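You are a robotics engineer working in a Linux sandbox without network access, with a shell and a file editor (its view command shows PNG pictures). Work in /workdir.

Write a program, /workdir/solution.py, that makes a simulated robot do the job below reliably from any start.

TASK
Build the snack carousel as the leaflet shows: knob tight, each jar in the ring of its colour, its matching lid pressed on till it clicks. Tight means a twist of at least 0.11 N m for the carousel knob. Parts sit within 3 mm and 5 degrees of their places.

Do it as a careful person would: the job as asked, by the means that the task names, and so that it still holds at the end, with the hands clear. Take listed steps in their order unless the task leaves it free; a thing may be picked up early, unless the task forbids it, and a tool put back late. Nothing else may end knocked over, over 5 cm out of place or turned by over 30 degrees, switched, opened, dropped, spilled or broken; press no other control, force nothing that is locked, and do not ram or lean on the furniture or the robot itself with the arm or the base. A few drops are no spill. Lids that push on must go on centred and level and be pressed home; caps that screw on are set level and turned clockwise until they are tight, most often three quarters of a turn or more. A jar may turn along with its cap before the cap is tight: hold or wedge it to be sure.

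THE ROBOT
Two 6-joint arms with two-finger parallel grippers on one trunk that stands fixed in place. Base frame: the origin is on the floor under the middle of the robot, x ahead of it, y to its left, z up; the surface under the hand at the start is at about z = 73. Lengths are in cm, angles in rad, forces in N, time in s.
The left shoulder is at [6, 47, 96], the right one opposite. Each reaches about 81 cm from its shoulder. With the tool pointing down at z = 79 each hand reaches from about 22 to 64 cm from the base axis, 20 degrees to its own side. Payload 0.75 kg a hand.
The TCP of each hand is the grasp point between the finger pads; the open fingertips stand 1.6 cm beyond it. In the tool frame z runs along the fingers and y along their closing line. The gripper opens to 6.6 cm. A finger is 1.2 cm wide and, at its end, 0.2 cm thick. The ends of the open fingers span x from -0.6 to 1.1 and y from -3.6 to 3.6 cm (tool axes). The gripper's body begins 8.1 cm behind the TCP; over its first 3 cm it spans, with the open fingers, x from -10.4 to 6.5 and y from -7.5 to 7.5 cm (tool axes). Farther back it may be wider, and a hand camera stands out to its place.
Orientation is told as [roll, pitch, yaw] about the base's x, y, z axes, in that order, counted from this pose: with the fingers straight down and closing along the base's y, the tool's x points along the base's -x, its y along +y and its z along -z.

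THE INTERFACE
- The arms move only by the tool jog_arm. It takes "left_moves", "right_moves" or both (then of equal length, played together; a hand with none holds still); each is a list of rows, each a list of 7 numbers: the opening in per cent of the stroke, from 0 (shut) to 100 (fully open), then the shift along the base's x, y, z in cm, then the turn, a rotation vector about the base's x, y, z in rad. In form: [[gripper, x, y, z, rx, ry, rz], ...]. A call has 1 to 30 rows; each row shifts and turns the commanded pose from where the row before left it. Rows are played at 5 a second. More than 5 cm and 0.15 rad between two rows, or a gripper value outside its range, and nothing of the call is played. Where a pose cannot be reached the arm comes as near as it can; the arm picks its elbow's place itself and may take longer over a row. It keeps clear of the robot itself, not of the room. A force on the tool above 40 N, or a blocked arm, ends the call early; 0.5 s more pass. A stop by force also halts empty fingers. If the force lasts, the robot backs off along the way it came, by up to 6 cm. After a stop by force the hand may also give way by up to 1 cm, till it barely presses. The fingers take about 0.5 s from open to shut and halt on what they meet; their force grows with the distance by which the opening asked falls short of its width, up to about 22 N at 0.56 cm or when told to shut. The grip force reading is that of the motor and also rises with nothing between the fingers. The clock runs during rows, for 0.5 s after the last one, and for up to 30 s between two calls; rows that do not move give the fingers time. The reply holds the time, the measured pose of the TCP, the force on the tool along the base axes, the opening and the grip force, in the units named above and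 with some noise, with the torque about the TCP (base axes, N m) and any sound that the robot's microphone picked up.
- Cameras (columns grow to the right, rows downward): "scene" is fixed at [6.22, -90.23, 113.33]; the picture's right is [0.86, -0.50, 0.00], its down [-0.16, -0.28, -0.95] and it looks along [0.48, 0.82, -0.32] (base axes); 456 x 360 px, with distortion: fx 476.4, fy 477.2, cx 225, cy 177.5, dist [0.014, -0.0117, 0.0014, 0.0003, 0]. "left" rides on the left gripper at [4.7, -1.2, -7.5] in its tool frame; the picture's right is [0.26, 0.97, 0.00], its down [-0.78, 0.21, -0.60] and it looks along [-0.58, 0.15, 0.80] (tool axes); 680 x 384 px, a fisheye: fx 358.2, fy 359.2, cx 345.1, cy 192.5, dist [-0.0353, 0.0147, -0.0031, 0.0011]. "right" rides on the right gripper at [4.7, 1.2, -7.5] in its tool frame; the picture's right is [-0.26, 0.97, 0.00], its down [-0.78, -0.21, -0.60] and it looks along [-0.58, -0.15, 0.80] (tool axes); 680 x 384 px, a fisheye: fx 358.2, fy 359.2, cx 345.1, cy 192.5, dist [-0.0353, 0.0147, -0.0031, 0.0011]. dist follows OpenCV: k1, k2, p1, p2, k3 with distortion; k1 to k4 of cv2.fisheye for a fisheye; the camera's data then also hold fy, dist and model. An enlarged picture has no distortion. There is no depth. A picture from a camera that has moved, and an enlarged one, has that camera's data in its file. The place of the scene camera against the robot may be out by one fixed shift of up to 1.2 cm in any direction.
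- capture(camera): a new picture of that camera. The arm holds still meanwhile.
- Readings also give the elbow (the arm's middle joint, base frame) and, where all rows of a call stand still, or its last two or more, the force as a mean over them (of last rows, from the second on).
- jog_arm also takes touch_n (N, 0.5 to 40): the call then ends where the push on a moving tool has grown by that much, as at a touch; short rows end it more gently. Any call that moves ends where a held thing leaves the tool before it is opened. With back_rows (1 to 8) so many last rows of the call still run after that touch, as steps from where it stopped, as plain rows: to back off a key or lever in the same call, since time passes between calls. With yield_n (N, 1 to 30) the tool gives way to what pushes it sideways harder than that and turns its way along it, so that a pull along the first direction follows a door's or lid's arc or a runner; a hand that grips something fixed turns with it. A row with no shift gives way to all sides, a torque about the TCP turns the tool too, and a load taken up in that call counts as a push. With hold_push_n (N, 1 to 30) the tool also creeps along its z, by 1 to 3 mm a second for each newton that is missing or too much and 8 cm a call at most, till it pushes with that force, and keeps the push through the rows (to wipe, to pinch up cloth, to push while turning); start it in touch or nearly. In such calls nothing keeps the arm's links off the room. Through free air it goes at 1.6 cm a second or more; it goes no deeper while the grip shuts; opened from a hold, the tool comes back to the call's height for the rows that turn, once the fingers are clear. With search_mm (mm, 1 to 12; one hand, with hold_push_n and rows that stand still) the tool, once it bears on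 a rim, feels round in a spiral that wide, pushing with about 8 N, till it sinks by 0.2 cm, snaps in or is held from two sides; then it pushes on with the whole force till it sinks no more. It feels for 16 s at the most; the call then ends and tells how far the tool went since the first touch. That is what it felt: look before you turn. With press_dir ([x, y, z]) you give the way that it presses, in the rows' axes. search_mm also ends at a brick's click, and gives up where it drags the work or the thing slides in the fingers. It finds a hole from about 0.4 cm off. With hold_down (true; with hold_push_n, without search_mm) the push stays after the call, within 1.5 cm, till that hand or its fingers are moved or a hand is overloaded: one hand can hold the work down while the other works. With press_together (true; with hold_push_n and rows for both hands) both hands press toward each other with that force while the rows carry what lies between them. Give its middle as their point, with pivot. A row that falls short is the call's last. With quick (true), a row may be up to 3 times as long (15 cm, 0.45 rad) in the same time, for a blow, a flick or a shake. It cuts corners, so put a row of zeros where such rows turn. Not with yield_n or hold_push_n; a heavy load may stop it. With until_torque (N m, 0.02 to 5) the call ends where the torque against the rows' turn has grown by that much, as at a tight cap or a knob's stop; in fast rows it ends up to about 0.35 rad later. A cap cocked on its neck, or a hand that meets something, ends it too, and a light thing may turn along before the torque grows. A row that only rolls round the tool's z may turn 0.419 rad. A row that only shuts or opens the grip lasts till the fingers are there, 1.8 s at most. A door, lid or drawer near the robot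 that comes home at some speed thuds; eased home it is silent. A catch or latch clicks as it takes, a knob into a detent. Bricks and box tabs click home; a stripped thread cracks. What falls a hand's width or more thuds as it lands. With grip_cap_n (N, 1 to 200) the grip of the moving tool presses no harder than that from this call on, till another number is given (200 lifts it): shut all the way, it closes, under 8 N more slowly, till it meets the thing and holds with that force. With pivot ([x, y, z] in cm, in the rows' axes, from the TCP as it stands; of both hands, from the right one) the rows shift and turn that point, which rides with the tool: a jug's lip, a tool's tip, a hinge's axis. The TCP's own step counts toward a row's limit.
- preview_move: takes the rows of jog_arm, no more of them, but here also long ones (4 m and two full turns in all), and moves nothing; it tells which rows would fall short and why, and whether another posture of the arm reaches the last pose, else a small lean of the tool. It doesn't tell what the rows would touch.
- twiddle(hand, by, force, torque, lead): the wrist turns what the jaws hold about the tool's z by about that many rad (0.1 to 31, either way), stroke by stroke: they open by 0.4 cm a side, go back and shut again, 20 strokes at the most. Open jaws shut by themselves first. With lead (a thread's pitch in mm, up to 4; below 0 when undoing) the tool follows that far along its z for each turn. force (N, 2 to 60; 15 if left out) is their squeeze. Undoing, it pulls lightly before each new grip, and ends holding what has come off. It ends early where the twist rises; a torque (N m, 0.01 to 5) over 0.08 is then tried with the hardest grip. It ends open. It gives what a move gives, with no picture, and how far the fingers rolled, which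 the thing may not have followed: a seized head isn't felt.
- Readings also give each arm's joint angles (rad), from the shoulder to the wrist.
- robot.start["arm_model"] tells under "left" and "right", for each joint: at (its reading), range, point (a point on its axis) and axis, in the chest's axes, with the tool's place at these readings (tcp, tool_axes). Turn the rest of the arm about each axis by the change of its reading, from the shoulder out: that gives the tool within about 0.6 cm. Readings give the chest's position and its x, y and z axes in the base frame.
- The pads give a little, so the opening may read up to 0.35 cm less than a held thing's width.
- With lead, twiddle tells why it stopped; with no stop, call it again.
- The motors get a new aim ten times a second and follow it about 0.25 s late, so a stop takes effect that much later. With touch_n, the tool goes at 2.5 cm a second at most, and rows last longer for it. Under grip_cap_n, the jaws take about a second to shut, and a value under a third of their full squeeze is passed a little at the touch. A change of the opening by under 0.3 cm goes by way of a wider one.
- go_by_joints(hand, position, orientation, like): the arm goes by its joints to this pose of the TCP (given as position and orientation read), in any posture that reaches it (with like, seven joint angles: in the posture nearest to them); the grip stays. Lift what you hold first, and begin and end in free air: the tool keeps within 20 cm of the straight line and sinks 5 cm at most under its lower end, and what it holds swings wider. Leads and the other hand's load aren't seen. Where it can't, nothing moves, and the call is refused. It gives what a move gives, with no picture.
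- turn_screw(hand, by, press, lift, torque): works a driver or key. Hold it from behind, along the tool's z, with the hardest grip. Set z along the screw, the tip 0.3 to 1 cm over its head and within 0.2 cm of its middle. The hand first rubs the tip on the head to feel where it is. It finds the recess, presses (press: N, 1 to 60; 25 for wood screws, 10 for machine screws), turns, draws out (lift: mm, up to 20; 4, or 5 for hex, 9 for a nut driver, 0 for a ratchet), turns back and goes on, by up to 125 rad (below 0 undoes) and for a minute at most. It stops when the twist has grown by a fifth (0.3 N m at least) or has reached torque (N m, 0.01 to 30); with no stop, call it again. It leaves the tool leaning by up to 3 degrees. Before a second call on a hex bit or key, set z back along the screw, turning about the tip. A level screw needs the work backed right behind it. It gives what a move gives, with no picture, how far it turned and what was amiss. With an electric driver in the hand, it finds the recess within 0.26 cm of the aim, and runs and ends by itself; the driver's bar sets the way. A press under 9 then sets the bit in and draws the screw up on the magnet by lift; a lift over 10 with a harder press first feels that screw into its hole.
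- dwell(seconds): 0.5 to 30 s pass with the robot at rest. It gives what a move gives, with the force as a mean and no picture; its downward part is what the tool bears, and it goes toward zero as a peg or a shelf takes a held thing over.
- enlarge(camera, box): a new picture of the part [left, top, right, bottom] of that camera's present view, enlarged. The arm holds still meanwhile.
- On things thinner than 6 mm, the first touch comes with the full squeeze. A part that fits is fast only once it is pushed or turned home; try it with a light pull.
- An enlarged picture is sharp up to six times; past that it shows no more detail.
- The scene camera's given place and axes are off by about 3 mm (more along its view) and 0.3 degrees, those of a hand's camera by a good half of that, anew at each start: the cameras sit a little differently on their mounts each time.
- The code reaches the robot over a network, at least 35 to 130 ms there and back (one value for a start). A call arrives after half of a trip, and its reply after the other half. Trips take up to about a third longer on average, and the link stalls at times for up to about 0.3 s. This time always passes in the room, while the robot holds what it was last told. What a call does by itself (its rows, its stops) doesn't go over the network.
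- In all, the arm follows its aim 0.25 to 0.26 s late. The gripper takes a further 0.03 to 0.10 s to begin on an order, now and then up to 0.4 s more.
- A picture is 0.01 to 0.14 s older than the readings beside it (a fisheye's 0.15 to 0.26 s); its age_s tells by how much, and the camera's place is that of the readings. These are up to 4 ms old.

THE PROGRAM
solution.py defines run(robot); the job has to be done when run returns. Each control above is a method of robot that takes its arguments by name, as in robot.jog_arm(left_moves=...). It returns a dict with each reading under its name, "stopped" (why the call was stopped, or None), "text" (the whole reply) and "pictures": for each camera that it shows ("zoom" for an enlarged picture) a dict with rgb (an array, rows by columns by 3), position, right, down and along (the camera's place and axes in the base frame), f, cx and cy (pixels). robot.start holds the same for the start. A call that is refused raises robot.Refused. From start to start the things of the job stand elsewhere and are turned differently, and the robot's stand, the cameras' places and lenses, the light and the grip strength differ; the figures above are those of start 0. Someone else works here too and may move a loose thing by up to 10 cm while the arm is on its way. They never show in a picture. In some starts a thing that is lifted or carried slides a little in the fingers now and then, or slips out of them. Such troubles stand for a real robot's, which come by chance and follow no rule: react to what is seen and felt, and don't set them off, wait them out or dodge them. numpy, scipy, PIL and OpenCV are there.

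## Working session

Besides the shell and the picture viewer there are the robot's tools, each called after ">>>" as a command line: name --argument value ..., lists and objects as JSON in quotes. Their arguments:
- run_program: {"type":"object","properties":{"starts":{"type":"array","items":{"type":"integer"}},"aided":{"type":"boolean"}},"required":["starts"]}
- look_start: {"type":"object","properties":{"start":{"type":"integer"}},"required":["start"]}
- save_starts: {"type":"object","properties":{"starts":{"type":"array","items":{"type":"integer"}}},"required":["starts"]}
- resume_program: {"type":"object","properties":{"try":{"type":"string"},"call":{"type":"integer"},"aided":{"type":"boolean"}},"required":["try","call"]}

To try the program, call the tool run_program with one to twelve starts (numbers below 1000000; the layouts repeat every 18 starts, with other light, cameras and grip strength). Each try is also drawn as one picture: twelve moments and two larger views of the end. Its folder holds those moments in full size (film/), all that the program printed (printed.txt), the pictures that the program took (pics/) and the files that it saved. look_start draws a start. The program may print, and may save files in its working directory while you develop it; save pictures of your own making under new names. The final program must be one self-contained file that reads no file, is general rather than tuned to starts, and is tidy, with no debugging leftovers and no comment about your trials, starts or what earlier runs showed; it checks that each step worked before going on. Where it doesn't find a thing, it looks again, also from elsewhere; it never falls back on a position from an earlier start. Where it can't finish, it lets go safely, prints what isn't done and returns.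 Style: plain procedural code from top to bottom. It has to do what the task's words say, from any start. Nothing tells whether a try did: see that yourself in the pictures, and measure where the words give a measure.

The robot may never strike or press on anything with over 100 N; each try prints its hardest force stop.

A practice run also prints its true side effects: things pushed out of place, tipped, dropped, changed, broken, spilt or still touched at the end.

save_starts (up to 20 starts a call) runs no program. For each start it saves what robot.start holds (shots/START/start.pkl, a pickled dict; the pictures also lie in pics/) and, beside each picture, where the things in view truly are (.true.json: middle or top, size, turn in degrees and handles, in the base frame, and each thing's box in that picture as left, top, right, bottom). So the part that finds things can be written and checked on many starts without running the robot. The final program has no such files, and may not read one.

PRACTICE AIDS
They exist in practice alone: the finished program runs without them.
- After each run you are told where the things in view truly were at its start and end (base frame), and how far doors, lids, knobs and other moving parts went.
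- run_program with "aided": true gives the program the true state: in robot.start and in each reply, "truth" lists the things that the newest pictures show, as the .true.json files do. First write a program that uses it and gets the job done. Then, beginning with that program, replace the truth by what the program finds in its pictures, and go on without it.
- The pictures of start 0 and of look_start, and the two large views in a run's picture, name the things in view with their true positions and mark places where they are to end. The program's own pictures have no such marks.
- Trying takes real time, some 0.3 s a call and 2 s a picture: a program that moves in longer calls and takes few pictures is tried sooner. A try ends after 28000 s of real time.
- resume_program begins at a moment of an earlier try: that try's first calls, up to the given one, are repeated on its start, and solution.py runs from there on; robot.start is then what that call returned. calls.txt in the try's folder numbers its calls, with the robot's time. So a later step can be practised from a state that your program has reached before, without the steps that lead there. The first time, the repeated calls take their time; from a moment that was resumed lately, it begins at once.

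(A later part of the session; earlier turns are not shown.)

```bash
cd /workdir && cat src/04_vision.py src/04b_finding.py
```

```text
# ---------------------------------------------------------------- pictures
# Points, rays and poses are in the camera's frame here.

def new_picture(job, arm, shot):
    rgb = shot["rgb"].astype(np.float32) / 255
    if arm.balance is None:
        hue, saturation, value = cv2.split(cv2.cvtColor(rgb, cv2.COLOR_RGB2HSV))
        wood = (hue > 18) & (hue < 58) & (saturation > 0.28) & (saturation < 0.6) & (value > 0.45)
        if wood.mean() > 0.05:
            arm.balance = WOOD_RGB / np.median(rgb[wood], 0)
    balanced = cv2.GaussianBlur(rgb, (0, 0), 0.6) * np.float32(1 if arm.balance is None else arm.balance)
    hue, saturation, value = cv2.split(cv2.cvtColor(balanced, cv2.COLOR_RGB2HSV))
    channels = (np.where(hue > 340, hue - 360, hue), saturation, value)
    paints = [np.prod([np.clip(np.minimum((channel - a) / (b - a), (d - channel) / (d - c)), 0, 1)
                       for channel, (a, b, c, d) in zip(channels, limits)], 0)
              for limits in [*PAINTS.values(), YELLOW_IN_GLARE]]
    paints[1] = np.maximum(paints[1], paints.pop())
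    picture = Record(arm=arm, focal=np.array([shot["f"], shot["fy"]]), centre=np.array([shot["cx"], shot["cy"]]),
                     lens=np.r_[np.array(shot["dist"])[::-1], 1], size=np.array(value.shape[::-1]), value=value,
                     smooth=cv2.GaussianBlur(np.sqrt(rgb), (0, 0), 0.7), paints=np.array(paints))
    rays = rays_through(picture, grid(*[np.arange(1.5, length, 4) for length in picture.size]))
    covered = behind_fingers(job, arm, 100 * rays).reshape(picture.size // 4).T
    picture.open = ~np.kron(covered, np.ones((4, 4), bool))
    picture.open[:3] = picture.open[-3:] = picture.open[:, :3] = picture.open[:, -3:] = False
    picture.edge_gaps = edge_gaps(picture.smooth)
    return picture


def edge_gaps(image):
    """For each of eight directions, how far each pixel is from an edge that runs that way."""
    rates = np.array([cv2.Sobel(image, cv2.CV_32F, *order) for order in ((1, 0), (0, 1))])
    across, down = np.take_along_axis(rates, np.square(rates).sum(0).argmax(-1)[None, ..., None], -1)[..., 0]
    edges = cv2.Canny(np.int16(1000 * across), np.int16(1000 * down), 70, 140, L2gradient=True) > 0
    runs = np.arctan2(across, -down) * 8 / np.pi
    return np.array([cv2.distanceTransform(np.uint8(~edges | (np.abs((runs - way + 4) % 8 - 4) > 0.9)), cv2.DIST_L2, 3)
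                     for way in range(8)])


def project(picture, points):
    out = np.hypot(points[..., 0], points[..., 1]) + 1e-9
    angle = np.arctan2(out, points[..., 2])
    scale = angle * np.polyval(picture.lens, angle * angle) / out
    return points[..., :2] * scale[..., None] * picture.focal + picture.centre


def rays_through(picture, pixels):
    flat = (pixels - picture.centre) / picture.focal
    angle = bent = norm(flat, axis=-1, keepdims=True)
    for _ in range(4):
        angle = bent / np.polyval(picture.lens, angle * angle)
    return np.concatenate([unit(flat) * np.sin(angle), np.cos(angle)], -1)


def cells_of(picture, points):
    pixels = np.clip(project(picture, points) + 0.5, 0, picture.size - 1).astype(int)
    return pixels[..., 1], pixels[..., 0]


def behind_fingers(job, arm, points, margin=0.1):
    """Whether a finger, taken as a wedge with five faces, hides each point."""
    mount = mount_of(arm, job.state)
    x, y, z = np.vstack([mount[:3, 3], carry(mount, points)]).T
    back = FINGERTIP - z
    covered = np.zeros(len(points), bool)
    for side in (-1, 1):
        out = side * y - arm.opening / 2
        beyond = np.array([-back, .104 * back - out, out - .51 - .4 * back,
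                           -.13 - .37 * back - x, x - .76 - .23 * back]) - margin
        eye, change = beyond[:, :1], beyond[:, 1:] - beyond[:, :1] + 1e-12
        enter = np.where(change < 0, -eye / change, 0).max(0)
        leave = np.where(change > 0, -eye / change, 1).min(0)
        covered |= np.maximum(enter, 0) < np.minimum(leave, 1)
    return covered


def cast(thing, pose, rays, grow=0.0):
    """How far each ray goes till it meets each drum of the thing; inf where it misses."""
    eye, rays = inv(pose)[:3, 3], rays @ pose[:3, :3] + 1e-9
    x, y, outer, inner, low, high = thing.drums.T[..., None]
    flat = rays[:, 0] ** 2 + rays[:, 1] ** 2
    middle = ((x - eye[0]) * rays[:, 0] + (y - eye[1]) * rays[:, 1]) / flat
    miss = (x - eye[0]) ** 2 + (y - eye[1]) ** 2 - middle ** 2 * flat
    through, hollow = (np.sqrt(np.maximum(radius ** 2 - miss, 0) / flat)
                       for radius in (outer + grow, np.maximum(inner - grow, 0) * (inner > 0)))
    ends = (low - grow - eye[2]) / rays[:, 2], (high + grow - eye[2]) / rays[:, 2]
    enter = np.maximum(np.minimum(*ends), middle - through)
    enter = np.where(np.abs(enter - middle) < hollow, middle + hollow, enter)
    return np.where((0 < enter) & (enter < np.minimum(np.maximum(*ends), middle + through)), enter, np.inf)


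def seen_pose(picture, thing, state):
    return inv(camera_of(picture.arm, state)) @ pose_of(thing, state)


def others_in(job, picture, thing):
    to_camera = inv(camera_of(picture.arm, job.state))
    return [(other, to_camera @ where(job, other)) for other in job.things.values()
            if other.known and not other.misses and other is not thing and other.kind != "board"]


def behind(others, points, grow=0.1):
    covered = np.zeros(len(points), bool)
    for other, pose in others:
        covered |= cast(other, pose, unit(points), grow).min(0) < norm(points, axis=1)
    return covered


def size_of(thing):
    """Radius and height."""
    return (BOARD[0], 0) if thing.kind == "board" else (thing.drums[:, 2].max(), thing.drums[:, 5].max())


def marks_of(thing, pose):
    """Points on and round the thing, and a paint for each: it has it (1), lacks it (-1) or is a snack (0)."""
    numbers = list(PAINTS)
    if thing.kind == "board":
        points = grid(np.arange(-21, 22, 2.8), np.arange(-42, 43, 2.8), [0])
        roles = np.where((np.abs(points) < BOARD).all(1), 1, -1)
        return carry(pose, points), np.full(len(points), numbers.index("wood")), roles
    radius, height = size_of(thing)
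    height = 2 if thing.kind == "base" else height
    middle = pose[:3, 3] + pose[:3, 2] * height / 2
    count = 56 if thing.kind == "turntable" else 24
    angles = np.linspace(-1.25, 1.25, count) * np.arcsin(min(np.hypot(radius, height / 2) / norm(middle), 0.85))
    across = unit(np.cross(middle, [0.1, 1, 0]))
    rays = turn(grid(angles, angles) @ [across, np.cross(unit(middle), across)]) @ unit(middle)
    depths = cast(thing, pose, rays)
    hit = np.isfinite(depths.min(0))
    paint = np.array([numbers.index(name) + 1 if name else 0 for name in thing.paints])[depths.argmin(0)] * hit
    nearby = cv2.dilate(paint.reshape(count, count).astype(np.uint8), np.ones((5, 5))).ravel()
    roles = np.where(paint > 0, 1, np.where((nearby > 0) & (hit == (thing.kind == "turntable")), -1, 0))
    keep = (roles != 0) | (hit & (thing.kind == "jar"))
    points = rays * np.where(hit, depths.min(0), norm(middle))[:, None]
    return points[keep], np.where(paint > 0, paint, nearby)[keep] - 1, roles[keep]


def match_shape(picture, others, thing, pose, spread, rounds=6):
    """Tries poses round this one. Gives the best, how well its paints agree and how much of it shows."""
    points, paint, roles = marks_of(thing, pose)
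    rim, along = outline(picture, thing, pose)
    if not (roles > 0).any() or not len(rim):
        return Record(pose=pose, score=0, shown=0, whole=0)
    unhidden = ~behind(others, points * np.where(roles < 0, 1.3, 1)[:, None], 0)
    rim_unhidden = ~behind(others, carry(pose, rim), 0)
    runs = heading(project(picture, carry(pose, rim + 0.01 * along)) - project(picture, carry(pose, rim)))
    ways = np.round(runs * 8 / np.pi).astype(int) % 8
    firmness = inv(spread + 1e-9 * np.eye(6))
    draw = np.random.default_rng(0)
    best = np.zeros((1, 6))
    for _ in range(rounds):
        scatter = draw.multivariate_normal(np.zeros(6), spread, 160, check_valid="ignore")
        steps = np.vstack([np.zeros(6), best, np.resize(best, scatter.shape) + scatter])
        poses = nudge(pose, steps)
        rows, columns = cells_of(picture, carry(poses, rim))
        blur = max(1.5, 0.35 * np.hypot(rows.std(0), columns.std(0)).mean())
        on = picture.open[rows, columns] & rim_unhidden
        nearness = (on / (1 + (picture.edge_gaps[ways, rows, columns] / blur) ** 2)).sum(1) / (on.sum(1) + 8)
        rows, columns = cells_of(picture, carry(poses @ inv(pose), points))
        shown, painted = picture.open[rows, columns] & unhidden, picture.paints[paint, rows, columns]
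        on, off = shown & (roles > 0), shown & (roles < 0)
        scores = (painted * on).sum(1) / (on.sum(1) + 0.05 * (roles > 0).sum() + 1)
        scores -= (painted * off).sum(1) / (off.sum(1) + 1)
        order = np.argsort(0.004 * (steps @ firmness * steps).sum(1) - scores - nearness)
        best, spread = steps[order[:4]], 0.45 * np.cov(steps[order[:16]].T) + 0.08 * spread
    top = order[0]
    shades = picture.value[rows[top], columns[top]][shown[top] & (roles == (thing.kind != "jar"))]
    dim, bright = np.percentile(np.r_[shades, 1], [30, 85])
    return Record(pose=poses[top], score=scores[top], evenness=dim / bright,
                  shown=on[[0, top]].sum(1).min() / (roles > 0).sum(), whole=shown[top].mean())


def segments(ends, gap):
    """Points and directions along straight edges."""
    points = [np.linspace(a, b, int(norm(b - a) / gap) + 3)[1:-1] for a, b in ends]
    directions = [np.tile(unit(b - a), (len(run), 1)) for run, (a, b) in zip(points, ends)]
    return np.vstack(points), np.vstack(directions)


def outline(picture, thing, pose):
    """Points and directions along the edges of the thing that face the camera, in its own frame."""
    eye = inv(pose)[:3, 3]
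    if thing.kind == "board":
        corners = np.array([[1, 1, 0], [-1, 1, 0], [-1, -1, 0], [1, -1, 0], [1, 1, 0]]) * BOARD
        return segments([(a, b) for a, b in zip(corners, corners[1:]) if (a + b) @ (eye - a) < 0], 0.8)
    if thing.kind == "arm":
        corners = np.array([[-2.05, .55, -3.6], [-.133, .01, 1.6], [.8, .58, 1.4], [1.79, 2.32, -3.2]])
        corners = (corners + thing.opening / 2 * LEFT) * [[[1, 1, 1]], [[1, -1, 1]]]
        return segments(corners.reshape(4, 2, 3), 0.2)
    points, directions = [np.zeros((0, 3))], [np.zeros((0, 3))]
    for (x, y, outer, inner, low, high), edges in zip(thing.drums, thing.edges):
        near = heading(eye - [x, y, 0])
        half = np.arccos(min(1, outer / np.hypot(eye[0] - x, eye[1] - y)))
        gap = max(4 * norm(eye - [x, y, high]) / picture.focal[0], outer / 14)
        for key, radius, height, first, last in (
                ("t", outer, high, -np.pi, np.pi), ("b", outer, low, -half, half),
                ("h", inner, high, -1.2, 1.2 if "f" in edges else 5), ("f", inner, low, 2, 2 * np.pi - 2)):
            if key in edges:
                a = near + np.arange(first + gap / radius / 2, last, gap / radius)
                points.append(np.c_[x + radius * np.cos(a), y + radius * np.sin(a), height + 0 * a])
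                directions.append(np.c_[-np.sin(a), np.cos(a), 0 * a])
        for a in (near - half, near + half) if "s" in edges and half > 0 else ():
            heights = np.arange(low + gap / 2, high, 1.4 * gap)
            points.append(grid([x + outer * np.cos(a)], [y + outer * np.sin(a)], heights))
            directions.append(np.tile(UP, (len(heights), 1)))
    points, directions = np.vstack(points), np.vstack(directions)
    shown = ~behind([(thing, pose)], carry(pose, points), -0.02)
    return points[shown], directions[shown]


def find_edges(picture, points, directions, reach):
    """Looks across the outline at each point: the edge's offset in pixels, its strength, pixels per cm."""
    pixels = project(picture, points)
    along = unit(project(picture, points + 0.01 * directions) - pixels)
    across = along[:, ::-1] * [-1, 1]
    steps = np.arange(-np.ceil(reach) - 1.5, np.ceil(reach) + 1.6, 0.5)
    profile = 0
    for shift in (-1.3, 0, 1.3):
        spots = np.float32((pixels + shift * along)[:, None] + steps[:, None] * across[:, None])
        profile += cv2.remap(picture.smooth, spots, None, cv2.INTER_LINEAR, borderMode=cv2.BORDER_REPLICATE) / 3
    slope = norm(profile[:, 2:] - profile[:, :-2], axis=2)
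    trio = np.array([slope[:, :-2], slope[:, 1:-1], slope[:, 2:]])
    peaks = trio[1] * ((trio[1] >= trio[0]) & (trio[1] > trio[2]))
    best = np.argmax(np.sqrt(peaks) * np.exp(-1.2 * (steps[2:-2] / reach) ** 2), 1)
    before, peak, after = trio[:, np.arange(len(best)), best]
    offsets = steps[2:-2][best] + np.clip((before - after) / np.minimum(before - 2 * peak + after, -1e-9), -1, 1) / 4
    rates = np.transpose([((project(picture, points + 0.01 * axis) - pixels) * across).sum(1) for axis in np.eye(3)])
    return offsets, np.clip((peaks[np.arange(len(best)), best] - 0.012) / 0.035, 0, 1), 100 * rates


def fit_outline(job, picture, others, thing, pose, expected, spread, reach):
    """Draws the thing's outline from this pose onto the picture's edges, held by what is expected."""
    firmness = inv(spread + 1e-9 * np.eye(6))
    blur = np.hypot(0.6, 0.03 * picture.focal[0] / max(norm(pose[:3, 3]), 8))
    for width in np.r_[np.geomspace(max(reach, 3 * blur), 3 * blur, 4), 3 * blur]:
        points, directions = outline(picture, thing, pose)
        points, directions = carry(pose, points), directions @ pose[:3, :3].T
        pixels = project(picture, points)
        shown = ((pixels > 4) & (pixels < picture.size - 5)).all(1)
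        if thing.kind != "arm":
            shown &= ~behind(others, points) & ~behind_fingers(job, picture.arm, points)
        if shown.sum() < 14:
            return None
        offsets, strength, rates = find_edges(picture, points[shown], directions[shown], width)
        slope = np.c_[rates, np.cross(points[shown] - pose[:3, 3], rates)]
        step = np.zeros(6)
        for _ in range(5):
            agreement = strength / (1 + ((offsets - slope @ step) / (0.45 * width)) ** 2) ** 2
            weighted = slope.T * agreement * min(1, 25 / shown.sum()) / blur ** 2
            step = np.linalg.solve(weighted @ slope + firmness,
                                   weighted @ offsets + firmness @ step_between(pose, expected))
        pose = nudge(pose, step)
    values, vectors = np.linalg.eigh(weighted @ slope + 1e-6 * np.eye(6))
    scale = (vectors * np.sqrt(values)).T
    rest = vectors.T @ weighted @ (offsets - slope @ step) / np.sqrt(values)
    off = scale @ step_between(pose, expected) - rest
    return Record(pose=pose, scale=scale, rest=rest, score=agreement.mean(), shown=shown.mean(),
                  surprise=off @ inv(scale @ spread @ scale.T + np.eye(6)) @ off)


def expect(job, picture, thing):
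    """Where the camera should see the thing, and the covariance of that."""
    pose = seen_pose(picture, thing, job.state)
    slope = linearise(lambda state: step_between(pose, seen_pose(picture, thing, state)), job.state)[1]
    return pose, slope @ job.spread @ slope.T


def take_in(job, picture, thing, fit):
    believe(job, lambda state: step_between(fit.pose, seen_pose(picture, thing, state)) @ fit.scale.T - fit.rest, 1)


def turned_spread(axes, doubt):
    both = np.kron(np.eye(2), axes)
    return both * np.square(doubt) @ both.T


# ---------------------------------------------------------- finding things

def beyond_board(job, place):
    """How far outside the board's edge a place lies, and the way outward."""
    board = where(job, job.things["board"])
    local = (inv(board) @ np.r_[place, 1])[:2]
    beyond = np.abs(local) - BOARD[:2]
    outward = np.sign(local) * (np.maximum(beyond, 0) + 1e-3 * (beyond == beyond.max()))
    return box_distance(beyond), board[:3, :2] @ unit(outward)


def stances(job, thing, place):
    """The poses in which the thing can stand near this place, each with its doubt."""
    beyond, outward = beyond_board(job, place)
    radius = thing.drums[0, 2]
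    found = []
    if beyond < 1.5:
        found.append((make_pose([*place[:2], TABLE_HEIGHT + BOARD[2]]), doubt_of(1.5, 0.01, 0.06, 0.1)))
    if beyond > radius - 1.5:
        found.append((make_pose([*place[:2], TABLE_HEIGHT]), doubt_of(1.5, 0.01, 0.06, 0.1)))
    if -2 < beyond < radius + 1.5 and radius > 2:
        slant = BOARD[2] / (radius + np.clip(beyond, 0, radius))
        pose = make_pose([*place[:2], TABLE_HEIGHT + radius * slant], turn(slant * np.cross(UP, outward)))
        found.append((pose, doubt_of(1.5, 0.06, 0.2, 0.1)))
    return found


def lying_stances(job, thing, place):
    radius, height = size_of(thing)
    floor = TABLE_HEIGHT + BOARD[2] * (beyond_board(job, place)[0] < 0)
    on_side = make_pose(axes=turn(np.pi / 2 * LEFT)) @ raised(-height / 2)
    return [(make_pose([*place[:2], floor + radius]) @ spun(angle) @ on_side, doubt_of(1.5, 0.05, 0.2, 0.4))
            for angle in np.arange(6) * np.pi / 3]


def patches(job, picture, paint, height, least_area):
    """Where, at this height over the table, patches of a paint lie that no known thing explains."""
    mask = (picture.paints[list(PAINTS).index(paint)] > 0.5) & picture.open
    mask = cv2.morphologyEx(mask.astype(np.uint8), cv2.MORPH_CLOSE, np.ones((5, 5)))
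    _, _, stats, middles = cv2.connectedComponentsWithStats(mask)
    camera = camera_of(picture.arm, job.state)
    rays = rays_through(picture, middles[1:])
    distances = (camera[2, 3] - TABLE_HEIGHT - 0.6 - height) / np.maximum(-rays @ camera[2, :3], 0.01)
    places = carry(camera, rays * distances[:, None])
    areas = stats[1:, cv2.CC_STAT_AREA] * (distances / picture.focal[0]) ** 2
    keep = (areas > least_area) & (np.abs(places[:, :2] - [52, 0]) < [32.5, 61]).all(1)
    keep &= ~behind([pair for pair in others_in(job, picture, None) if size_of(pair[0])[0] < 5], 200 * rays, 0)
    return places[keep][np.argsort(-areas[keep])[:4]]


def guesses(job, picture, thing, lying):
    """Poses in the room, with their doubts, where the thing might be."""
    if thing.kind == "turntable":
        rings = [(np.r_[spot, 0], place) for spot, colour in zip(RING_PLACES, COLOURS)
                 for place in patches(job, picture, colour, 1, 1)]
        found = []
        for i, (spot, place) in enumerate(rings):
            for other_spot, other_place in rings[:i]:
                if abs(norm(place - other_place) / (norm(spot - other_spot) + 1e-6) - 1) < 0.2:
                    yaw = spun(heading(place - other_place) - heading(spot - other_spot))
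                    middle = (place + other_place - yaw[:3, :3] @ (spot + other_spot)) / 2
                    votes = sum(max(2.5 - norm(middle + yaw[:3, :3] @ s - p), 0) for s, p in rings)
                    found += [(votes, pose @ yaw, doubt) for pose, doubt in stances(job, thing, middle)]
        return [guess[1:] for guess in sorted(found, key=lambda guess: -guess[0])[:2]]
    height = {"jar": 3, "column": 3, "knob": 2}.get(thing.kind, 1)
    places = patches(job, picture, thing.paints[0], height, 40 if thing.kind == "base" else 2)
    return [guess for place in places for guess in (lying_stances if lying else stances)(job, thing, place)]


def middle_of(thing, pose):
    return pose[:3, 3] + pose[:3, 2] * size_of(thing)[1] / 2


def worth_of(thing, match, fit):
    """How surely this is the thing: its paints and edges agree, a lid is plain and snacks are lumpy."""
    limits = {"lid": ([0.62, 0.8], [0.5, 1]), "jar": ([0.72, 0.88], [1, 0.2])}.get(thing.kind, ([0], [1]))
    return match.score * fit.score * np.interp(match.evenness, *limits)


def try_guess(job, picture, thing, pose, doubt):
    """Fits the thing near a guessed pose. Gives the fit with its worth, or None."""
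    camera = camera_of(picture.arm, job.state)
    others, expected = others_in(job, picture, thing), inv(camera) @ pose
    spread = turned_spread(camera[:3, :3].T, np.maximum(doubt, doubt_of(0.25, 0.015)))
    match = match_shape(picture, others, thing, expected, spread)
    if match.score < 0.3 or match.whole < (0.75 if size_of(thing)[0] < 5 else 0.45):
        return None
    fit = fit_outline(job, picture, others, thing, match.pose, expected, spread, 4)
    if fit:
        fit.thing, fit.guess, fit.doubt, fit.match = thing, pose, doubt, match
        fit.place, fit.worth = middle_of(thing, camera @ fit.pose), worth_of(thing, match, fit)
    return fit


def is_taken(job, thing, place):
    """Whether another thing is known to stand at this place."""
    return any(norm((middle_of(other, where(job, other)) - place)[:2]) < size_of(other)[0] + size_of(thing)[0] - 1
               for other in job.things.values() if other.known and not other.misses and other is not thing
               and other.kind != "board" and not (other.carrier and other.carrier.kind == "arm"))


def search(job, picture, things, lying=False):
    """Looks for these things all over the picture. Takes in those that show more plainly than before."""
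    fits = [try_guess(job, picture, thing, *guess) for thing in things
            for guess in guesses(job, picture, thing, lying)]
    found = []
    for fit in sorted(filter(None, fits), key=lambda fit: -fit.worth):
        thing = fit.thing
        least = max(LEAST_WORTH[thing.kind], thing.worth + 0.04 if thing.known and not thing.misses else 0)
        if fit.worth - 0.1 * lying > least and thing.name not in found and not is_taken(job, thing, fit.place):
            pose = make_pose((fit.place - middle_of(thing, fit.guess)) * [1, 1, 0]) @ fit.guess
            near_edge = -2 < beyond_board(job, pose[:3, 3])[0] < thing.drums[0, 2] + 1
            put(job, thing, None, pose, fit.doubt + near_edge * doubt_of(0, 0.06 * (thing.drums[0, 2] > 2), 0.4))
            take_in(job, picture, thing, fit)
            thing.worth = fit.worth - 0.1 * lying
            found.append(thing.name)
    return found


def track(job, picture, thing, wanted):
    """Finds a known thing near where it should be. Tells whether it did; None if it is not well in view."""
    expected, spread = expect(job, picture, thing)
    is_board, doubt = thing.kind == "board", np.sqrt(np.trace(spread[:3, :3]))
    if doubt > 2 and not (is_board or wanted and thing.carrier):
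        return None
    if size_of(thing)[0] < 5 and expected[2, 3] < 0.2 * norm(expected[:3, 3]):
        return None
    others = others_in(job, picture, thing)
    match = match_shape(picture, others, thing, expected, 2 * spread + np.diag(doubt_of(0.1, 0.003) ** 2),
                        9 if doubt > 0.7 else 6)
    by_edges = match.shown < 0.25
    if by_edges and (doubt > 0.7 or size_of(thing)[0] < 5):
        return None
    fit = fit_outline(job, picture, others, thing, match.pose, expected, spread, 12 if doubt > 2 else 4)
    if not fit or fit.score < (0.45 if by_edges else 0.3) or fit.surprise > 30 or match.score < 0.2 and not by_edges:
        return False if match.shown > 0.7 and match.whole > 0.7 or wanted and not by_edges else None
    take_in(job, picture, thing, fit)
    if match.whole > 0.75:
        thing.worth = max(thing.worth, worth_of(thing, match, fit))
    return True


def is_lost(thing):
    return not thing.known or thing.misses > 0


def note_rest(job, thing):
    """A thing that stands clear of the board's edge is level, on the board or on the table."""
    pose = where(job, thing)
    beyond = beyond_board(job, pose[:3, 3])[0]
    if tilt_of(pose) < 0.12 and not -1.2 < beyond < thing.drums[0, 2] + 0.5:
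        floor = TABLE_HEIGHT + BOARD[2] * (beyond < 0)
        if abs(pose[2, 3] - floor) < 0.6:
            believe(job, lambda state: pose_of(thing, state)[..., [0, 1, 2], [2, 2, 3]] - [0, 0, floor],
                    [0.002, 0.002, 0.03])
            thing.resting = True


def study(job, arm, shot, wanted=()):
    """Takes in a picture, and looks in it for those of the wanted things that are not where they were."""
    joints = joints_for(arm, reported_camera(shot) @ inv(arm.camera))
    if np.abs(joints - arm.joints).max() < 0.02:
        arm.joints = joints
    forget(job, arm.slot[PLAY], ARM_DOUBT[PLAY])
    loosen(job, arm.slot, ARM_DRIFT)
    picture = new_picture(job, arm, shot)
    if arm.opening > STROKE - 0.05:
        expected, spread = expect(job, picture, arm)
        fit = fit_outline(job, picture, [], arm, expected, expected, spread, 100 * np.sqrt(spread[0, 0]))
        if fit and fit.score > 0.6:
            take_in(job, picture, arm, fit)
    seen = []
    for thing in job.things.values():
        found = track(job, picture, thing, [thing] == wanted) if thing.known else None
        if found is not None:
            thing.misses = 0 if found or thing.carrier or thing.kind == "board" else thing.misses + 1
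            seen += [thing.name] * found
    for kinds, lying in ((["base", "turntable"], False), (["lid", "jar"], False),
                         (["bearing", "column", "knob"], False), (["jar", "column", "knob"], True)):
        if np.trace(expect(job, picture, job.things["board"])[1][:3, :3]) < 1.5:
            things = [thing for thing in job.things.values() if thing.kind in kinds and not thing.carrier
                      and (is_lost(thing) or len(wanted) > 1 and thing.worth < 0.55 and not lying)]
            seen += search(job, picture, things, lying)
    for thing in map(job.things.get, seen):
        thing.sightings += 1
        if thing.carrier is None and not thing.resting:
            note_rest(job, thing)
    return seen


def look(job, arm, wanted=()):
    """Takes a picture with this hand's camera. Gives the names of the things seen."""
    return study(job, arm, job.robot.capture(camera=arm.name)["pictures"][arm.name], wanted)
```

```bash
cd /workdir && cat src/05_motion.py src/06_planning.py
```

```text
# ------------------------------------------------------------------ motion

def leaning(place, azimuth, lean):
    """The tool at this place, its fingers swung from straight down toward the azimuth."""
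    swing = turn(np.multiply.outer(-np.asarray(lean), LEFT)) @ TOOL_DOWN
    return make_pose(place) @ spun(azimuth) @ make_pose(axes=swing)


def readings_for(job, arm, pose):
    """The joint readings at which the tool truly has this pose; nan where the arm can't well do it."""
    own = job.state[arm.slot]
    joints = joints_for(arm, make_pose(-own[SHIFT]) @ pose) - own[OFFSETS]
    low = np.maximum(arm.limits[:, 0] + 0.06, [-2, -1, 0.45, -2.0, 0.16, -9])
    high = np.minimum(arm.limits[:, 1] - 0.06, [2, 9, 2.75, 2.0, 9, 9])
    return np.where(((joints > low) & (joints < high)).all(-1, keepdims=True), joints, np.nan)


def strain(joints):
    """How awkward a posture is: stretched out, straight in the wrist or twisted."""
    cost = (np.maximum(0.95 - joints[..., 2], 0) / 0.3) ** 2 + (np.maximum(0.55 - joints[..., 4], 0) / 0.2) ** 2
    return np.nan_to_num(cost + 0.2 * joints[..., 3] ** 2 + 0.1 * joints[..., 5] ** 2, nan=np.inf)


def hand_balls(arm, opening):
    """Balls (x, y, z, radius) in the tool's frame that fill the hand."""
    finger = [(.3, .25, 1.15, .45), (.2, .5, .2, .7), (-.5, .9, -1.2, .75), (.7, .9, -1.2, .75),
              (-1, 1.25, -2.8, .95), (.9, 1.25, -2.8, .95), (-1.3, 1.7, -4.6, 1.2), (1.1, 1.7, -4.6, 1.2),
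              (-1, 2.2, -6.6, 1.6), (1, 2.2, -6.6, 1.6)]
    balls = [(x, side * (y + opening / 2), z, radius) for x, y, z, radius in finger for side in (-1, 1)]
    balls += [(x, y, -9.25, 1.6) for x in (-.8, .8) for y in np.linspace(-6.3, 6.3, 6)]
    balls += [(5.2, 1.2 * arm.sign, -8.6, 1.8), (3, 1.2 * arm.sign, -9.5, 1.6), (-1.2, 0, -12.2, 3.2),
              (-6, 0, -12.7, 2.6), (-9, 0, -12.7, 2.6), (0, 0, -16, 3.6)]
    return np.array(balls)


def load_balls(job, arm):
    """The hand's balls, with balls of no size on the rims of what it holds."""
    balls = hand_balls(arm, arm.grip * STROKE / 100 if arm.grip else arm.opening)
    if not arm.held:
        return balls
    points = [(radius * np.cos(a), radius * np.sin(a), height)
              for _, _, radius, _, low, high in arm.held.drums[:2] for height in (low, high)
              for a in np.arange(0, 2 * np.pi, min(0.8, 2 / radius))]
    points = carry(inv(where(job, arm)) @ where(job, arm.held), np.array(points + [(0, 0, 0)]))
    return np.vstack([balls, np.c_[points, np.zeros(len(points))]])


def box_distance(beyond):
    return norm(np.maximum(beyond, 0), axis=-1) + np.minimum(beyond.max(-1), 0)


def distance_to(job, thing, points):
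    local = carry(inv(where(job, thing)), points)
    if thing.kind == "board":
        return box_distance(np.abs(local) - BOARD)
    x, y, radius, _, low, high = thing.drums.T
    out = np.hypot(local[..., :1] - x, local[..., 1:2] - y) - radius
    return box_distance(np.stack([out, np.maximum(low - local[..., 2:], local[..., 2:] - high)], -1)).min(-1)


def distance_to_leaflet(job, points):
    """The leaflet leans back behind the board, along the stretch where no part stands."""
    to_board = inv(where(job, job.things["board"]))
    places = [(to_board @ where(job, thing))[:2, 3] for thing in job.things.values()
              if thing.known and thing.carrier is None]
    job.leaflet_end = max([job.leaflet_end] + [y + 6.5 for x, y in places if x > 19 and y < -15])
    x, y, z = np.moveaxis(carry(to_board, points), -1, 0)
    return box_distance(np.stack([0.89 * (18 - x) + 0.45 * z, job.leaflet_end - y, y - 28, z - 29], -1))


def clearance(job, arm, joints, balls, ignore=(), floor_slack=0.0):
    """The least gap between the arm, at each of these joint readings, and all that is around it."""
    own = job.state[arm.slot]
    gaps = np.full(joints.shape[:-1], -np.inf)
    valid = np.isfinite(joints).all(-1)
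    if not valid.any():
        return gaps
    elbow, wrist, tool = links(arm, joints[valid] + own[OFFSETS])
    forearm = np.linspace(wrist, elbow, 7, axis=1)[:, :5]
    points = np.concatenate([carry(tool, balls[:, :3]), forearm], 1) + own[SHIFT]
    nearest = np.minimum(points[..., 2] - TABLE_HEIGHT + floor_slack,
                         box_distance(points[..., ::2] - [PLINTH_FRONT + 1, PLINTH_TOP + 1]))
    for thing in job.things.values():
        if thing.known and thing.kind == "board":
            nearest = np.minimum(nearest, distance_to(job, thing, points) + floor_slack)
            nearest = np.minimum(nearest, distance_to_leaflet(job, points))
        elif thing.known and thing.carrier is not arm and thing.name not in ignore:
            close = norm(points - where(job, thing)[:3, 3], axis=-1) < thing.drums[:, 2:].max() + 10
            nearest[close] = np.minimum(nearest[close], distance_to(job, thing, points[close]))
    gaps[valid] = (nearest - np.r_[balls[:, 3], [3.8] * 5]).min(-1)
    return gaps


def line(first, second, count=8):
    return nudge(first, np.linspace(0, 1, count)[:, None] * step_between(first, second))


def paced(arm, path, speed):
    """Cuts a path of joint readings into rows, gently started and ended; speed 1 is the fastest."""
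    tools = links(arm, path)[2]
    steps = step_between(tools[:-1], tools[1:])
    lengths = np.max([norm(steps[:, :3], axis=1) / 3.0, norm(steps[:, 3:], axis=1) / 0.1,
                      np.abs(np.diff(path, axis=0)).max(1) / 0.16], 0)
    along = np.r_[0, np.cumsum(lengths + 1e-9)] / speed
    ramp = np.arange(int(along[-1] + 2.6)) + 0.6
    shares = np.cumsum(np.minimum(np.minimum(ramp, ramp[::-1]) / 2, 1))
    return np.transpose([np.interp(shares / shares[-1] * along[-1], along, joint) for joint in path.T])


def joint_torques(arm, joints):
    """What the arm's weight and the burden on its tool put on each joint, in N m."""
    elbow, wrist, tool = links(arm, np.vstack([joints, joints + 1e-5 * np.eye(6)]))
    energy = np.c_[elbow[:, 2], wrist[:, 2], tool[:, 2, 3]] @ (WEIGHTS + [0, 0, arm.burden]) / 100
    return (energy[0] - energy[1:]) / 1e-5


def command_for(arm, aim):
    """The pose to ask for: it leads every joint by what load and friction take from it."""
    torques = joint_torques(arm, aim)
    lead = arm.sense * (STICKING + STICKING_UNDER_LOAD * np.abs(torques)) - SOFTNESS * torques
    return links(arm, aim + lead)[2]


def play(job, arm, aims):
    """Plays one row for each aim, and notes what was heard and whether the hand lost what it held."""
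    for first in range(0, len(aims), 30):
        rows = []
        for aim in aims[first:first + 30]:
            arm.sense = np.clip(arm.sense + (aim - arm.aim) / 0.0006, -1, 1)
            command = command_for(arm, aim)
            rows.append([float(arm.grip)] + step_between(arm.command, command).round(7).tolist())
            arm.aim, arm.command = aim, command
        reply = job.robot.jog_arm(**{arm.name + "_moves": rows})
        take_readings(job, reply)
        job.heard += str(reply.get("heard", ""))
        cut_short = reply["stopped"] or next((key for key in reply if "out of reach" in key), None)
        if cut_short:
            arm.aim, arm.sense, arm.burden = arm.joints, np.zeros(6), 0.0
            arm.command = command_for(arm, arm.aim)
        if arm.held and arm.opening < GRIPS[arm.held.kind][2] - 1.1:
            thing, arm.held = arm.held, None
            put(job, thing, None, make_pose([*where(job, thing)[:2, 3], TABLE_HEIGHT + BOARD[2]]), doubt_of(5, 0))
            thing.misses = 1
            raise Setback(f"the {thing.name} slipped out of the fingers")
        if cut_short:
            raise Setback(cut_short)
    return reply


def follow(job, arm, path, speed=1.0, free=True):
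    """Moves along a path of joint readings. In free air, what it ends off by corrects later moves."""
    if not np.isfinite(path).all():
        raise Setback(f"the {arm.name} arm does not reach there")
    aims = paced(arm, np.vstack([arm.aim, path]), speed)
    reply = play(job, arm, np.vstack([aims, aims[-1]]))
    if free:
        error = step_between(links(arm, arm.aim)[2], reported_tool(reply, arm.name))
        noise = doubt_of(0.1, 0.005)
        arm.command = nudge(arm.command, error - 0.75 * np.clip(error, -noise, noise))
        arm.aim = arm.joints
    return reply


def aimed_pose(job, arm):
    own = job.state[arm.slot]
    return make_pose(own[SHIFT]) @ links(arm, arm.aim + own[OFFSETS])[2]


def glide(job, arm, pose, speed=0.4, free=True):
    """Moves the tool to the pose along a straight line."""
    return follow(job, arm, readings_for(job, arm, line(aimed_pose(job, arm), pose)[1:]), speed, free)


def settle(job, arm, pose, within=0.1, tries=4):
    """Edges the tool on until it is at the pose."""
    for _ in range(tries):
        error = step_between(where(job, arm), pose)
        if norm(error * [1, 1, 0.6, 6, 6, 3]) < within:
            break
        glide(job, arm, pose)


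def way_up(job, arm, pose):
    """Joint readings along a way straight up from the pose, drawn in where the arm is too short."""
    inward = unit((arm.shoulder - pose[:3, 3]) * [1, 1, 0])
    way = []
    for height in np.arange(0, 26, 2.0):
        shifts = height * UP + np.outer([0, .1, .2, .35, .5, -.2], height * inward)
        joints = readings_for(job, arm, make_pose(shifts) @ pose)
        way += list(joints[np.isfinite(joints).all(1)][:1])
    return np.array(way).reshape(-1, 6)


def travel(job, arm, pose):
    """Takes the tool up, across and down to the pose, over all that stands or may have been put in the way."""
    start, balls = aimed_pose(job, arm), load_balls(job, arm)
    if not np.isfinite(readings_for(job, arm, pose)).all():
        raise Setback(f"the {arm.name} arm does not reach there")
    if norm(step_between(start, pose) * [1, 1, 0.3, 8, 8, 8]) < 1.5:
        return glide(job, arm, pose)
    up, down = np.vstack([arm.aim, way_up(job, arm, start)[1:]]), way_up(job, arm, pose)
    clear_up, clear_down = (np.flatnonzero(clearance(job, arm, way, balls, (), -6) > 2.5) for way in (up, down))
    for i, j in sorted(grid(clear_up, clear_down), key=sum):
        across = np.linspace(up[i], down[j], int(np.abs(down[j] - up[i]).max() / 0.04) + 2)
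        if clearance(job, arm, across, balls, (), -6).min() > 2.2:
            return follow(job, arm, np.vstack([up[:i], across, down[:j][::-1]]), 0.8 if arm.held else 1.0)
    raise Setback(f"the {arm.name} arm has no free way")


# ---------------------------------------------------------------- planning
# The parts are round, so a hand may take one from any side and set it down from any other.
# Only the lean of the fingers against the part's axis stays as it is.

def unspun(pose):
    """The pose without its turn about its own axis."""
    return make_pose(pose[:3, 3], turn(unit(np.cross(UP, pose[:3, 2])) * tilt_of(pose)))


def azimuth_of(tool):
    return wrap(heading(tool[..., :3, 1]) - np.pi / 2)


def grip_at(thing, pose, azimuth, lean):
    """The tool's pose when it pinches the thing, which has this pose."""
    height, depth, _ = GRIPS[thing.kind]
    return unspun(pose) @ leaning(height * UP, azimuth, lean) @ make_pose([-PAD_MIDDLE, 0, depth - FINGERTIP])


def backed_off(tool, share=1.0):
    return tool @ raised(-share * STAND_OFF * np.clip(-tool[..., 2, 2], 0.6, 1))


def crowding(gaps):
    return np.where(gaps > 0.1, 2 * np.clip(1.3 - gaps, 0, 2) ** 2, np.inf)


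def grip_costs(job, arm, thing, pose, rise, slack):
    """How ill each lean (rows) and azimuth (columns) serves to hold the thing here, to lift it and to leave it."""
    tools = grip_at(thing, pose, *np.meshgrid(AZIMUTHS, LEANS))
    poses = [tools, backed_off(tools, 0.5), backed_off(tools), raised(rise / 2) @ tools, raised(rise) @ tools]
    joints = readings_for(job, arm, np.array(poses))
    joints[:, ~np.isfinite(joints).all((0, 3))] = np.nan
    opening = min(GRIPS[thing.kind][2] + slack, STROKE)
    balls, ignore = hand_balls(arm, opening), [thing.name]
    gaps = np.minimum(clearance(job, arm, joints, balls[4:], ignore),
                      clearance(job, arm, joints, balls[:4], ignore, 2) + 0.3).min(0)
    tips = grid([-0.1, 0.75], [-opening / 2 - 0.4, opening / 2 + 0.4], [FINGERTIP], [0])
    gaps[clearance(job, arm, joints[0], tips, job.things) < 0] = 0
    return strain(joints).max(0) + crowding(gaps)


def seat_of(job, thing):
    """What is to carry the thing, and the pose that it is to have in the room."""
    if thing.kind == "jar":
        carrier, spot = job.things["turntable"], RING_PLACES[COLOURS.index(thing.colour)]
    else:
        carrier, spot = job.things[thing.colour + " jar" if thing.colour else "base"], (0, 0)
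    return carrier, where(job, carrier) @ make_pose([*spot, SEATS[thing.kind][0]])


def seat_costs(job, arm, thing):
    return grip_costs(job, arm, thing, seat_of(job, thing)[1], SEATS[thing.kind][1] + HOVER, 0.8)


def turn_record(job, thing, angle):
    """Notes that the thing has turned about the upright."""
    thing.anchor = thing.anchor @ spun(angle)


def off_front(job, arm, thing):
    """The angle round the spindle from the side that faces the arm to the thing's seat."""
    middle = where(job, job.things["base"])[:3, 3]
    return wrap(heading(seat_of(job, thing)[1][:3, 3] - middle) - heading(arm.shoulder - middle))


def plan_for(job, arm, thing, waiting=()):
    """The cheapest way to bring the thing to its seat: how to take it, and how to turn the turntable first."""
    taking = grip_costs(job, arm, thing, where(job, thing), 3, 1.4) + 1.2 * LEANS[:, None] ** 2
    options = [(3.5 + taking, None)]
    angles = wrap(np.arange(-2, 3) * 0.63 - off_front(job, arm, thing)) if thing.colour else []
    for angle in [0, *angles]:
        turn_record(job, job.things["turntable"], angle)
        setting = seat_costs(job, arm, thing)
        bother = 0.7 * (angle != 0) + 0.1 * abs(angle) + sum(0.12 * (abs(off_front(job, arm, other)) > 1)
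                                                             for other in waiting)
        turn_record(job, job.things["turntable"], -angle)
        if thing.kind == "knob":
            bother += 0.25 * np.maximum(7 - (setting < 2).sum(1, keepdims=True), 0)
        options.append((taking + setting.min(1, keepdims=True) + bother + 9 * (LEANS[:, None] > 0.72), angle))
    costs, angle = min(options, key=lambda option: option[0].min())
    lean, azimuth = np.unravel_index(costs.argmin(), costs.shape)
    return Record(arm=arm, cost=costs.min(), way=(AZIMUTHS[azimuth], LEANS[lean]), angle=angle,
                  in_two_goes=angle is None)


def best_plan(job, thing, waiting=()):
    """The plan for the arm on the thing's side of the job, or for the other where that one does badly."""
    first, second = list(job.arms.values())[::-1 if thing.colour else 1]
    plan = plan_for(job, first, thing, waiting)
    if plan.cost > 3.5:
        other = plan_for(job, second, thing, waiting)
        return other if other.cost + 1 < plan.cost else plan
    return plan


def free_spot(job, arm, thing):
    """A pose on the board, with room all round and within easy reach, and an azimuth to set the thing there."""
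    places = carry(where(job, job.things["board"]), grid(np.arange(-12, 13, 2.0), np.arange(-32, 33, 2.0), [0]))
    room = np.min([distance_to(job, other, places + UP) for other in job.things.values()
                   if other.known and other.kind != "board" and other is not thing], 0) - size_of(thing)[0]
    reach = norm((places - arm.shoulder)[:, :2], axis=1)
    for number in np.argsort(0.15 * np.abs(reach - 52) - np.minimum(room, 6))[:60:3]:
        pose = make_pose(places[number])
        costs = grip_costs(job, arm, thing, pose, 3, 1.0)[lean_number(job, arm)]
        if room[number] > 1.5 and costs.min() < 4:
            return pose, AZIMUTHS[costs.argmin()]
    raise Setback(f"there is no room to set down the {thing.name}")


def lean_number(job, arm):
    """Which of the leans the hand has against the thing that it holds."""
    return np.abs(np.pi - tilt_of(inv(where(job, arm.held)) @ where(job, arm)) - LEANS).argmin()


def viewpoint(job, arm, thing, distance, used=()):
    """A pose of the tool from which its camera sees the thing well, from a side not used before."""
    place = middle_of(thing, where(job, thing))
    azimuths, leans = grid(AZIMUTHS, np.arange(-5, 36, 10) * DEGREE).T
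    eye = arm.camera[:3, 3]
    tools = leaning(place, azimuths, leans) @ make_pose(-eye - distance * unit(2.5 * UP - eye))
    joints = readings_for(job, arm, tools)
    costs = strain(joints) + 0.3 * norm(joints - arm.aim, axis=1) + np.abs(leans - 0.25)
    costs[clearance(job, arm, joints, load_balls(job, arm)) < 2.6] = np.inf
    sight = np.linspace(place, carry(tools, eye[None])[:, 0], 14, axis=1)[:, 2:]
    for other in job.things.values():
        if other.known and other is not thing and size_of(other)[0] < 5:
            costs += distance_to(job, other, sight).min(1) < 1
    for pose in used:
        costs += 3 * np.exp(-wrap(azimuths - azimuth_of(pose)) ** 2 / 0.5)
    if not np.isfinite(costs.min()):
        raise Setback(f"the {arm.name} hand has no view of the {thing.name}")
    return tools[costs.argmin()]


def plan_sweep(job, arm, angle):
    """Poses in which the shut fingers, set between two rings, draw the turntable round by up to this angle."""
    turntable = where(job, job.things["turntable"])
    front = heading(arm.shoulder - turntable[:3, 3])
    gaps = wrap(heading(turntable[:3, 0]) + np.arange(36, 360, 72) * DEGREE - front)
    gap, share, lean = grid(gaps, [1, 0.75, 0.5, 0.35, 0.2], np.array([15, 25, 35]) * DEGREE).T
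    along = gap + np.linspace(0, angle, 12)[:, None] * share
    tools = (make_pose(turntable[:3, 3]) @ spun(front + along) @ leaning([9.3, 0, 0.42], np.pi - 0.2 * along, lean)
             @ make_pose([-0.76, 0, -FINGERTIP]))
    joints = readings_for(job, arm, np.concatenate([raised(2) @ tools[:1], tools]))
    balls = hand_balls(arm, 0)
    riding = [thing.name for thing in job.things.values() if thing.carrier]
    room = np.minimum(clearance(job, arm, joints[:2], balls, ["turntable"]).min(0),
                      clearance(job, arm, joints, balls, riding).min(0))
    costs = strain(joints).max(0) + crowding(room) + 3 * (1 - share)
    if not np.isfinite(costs.min()):
        raise Setback("the fingers do not reach the turntable")
    return tools[:, costs.argmin()], angle * share[costs.argmin()]
```

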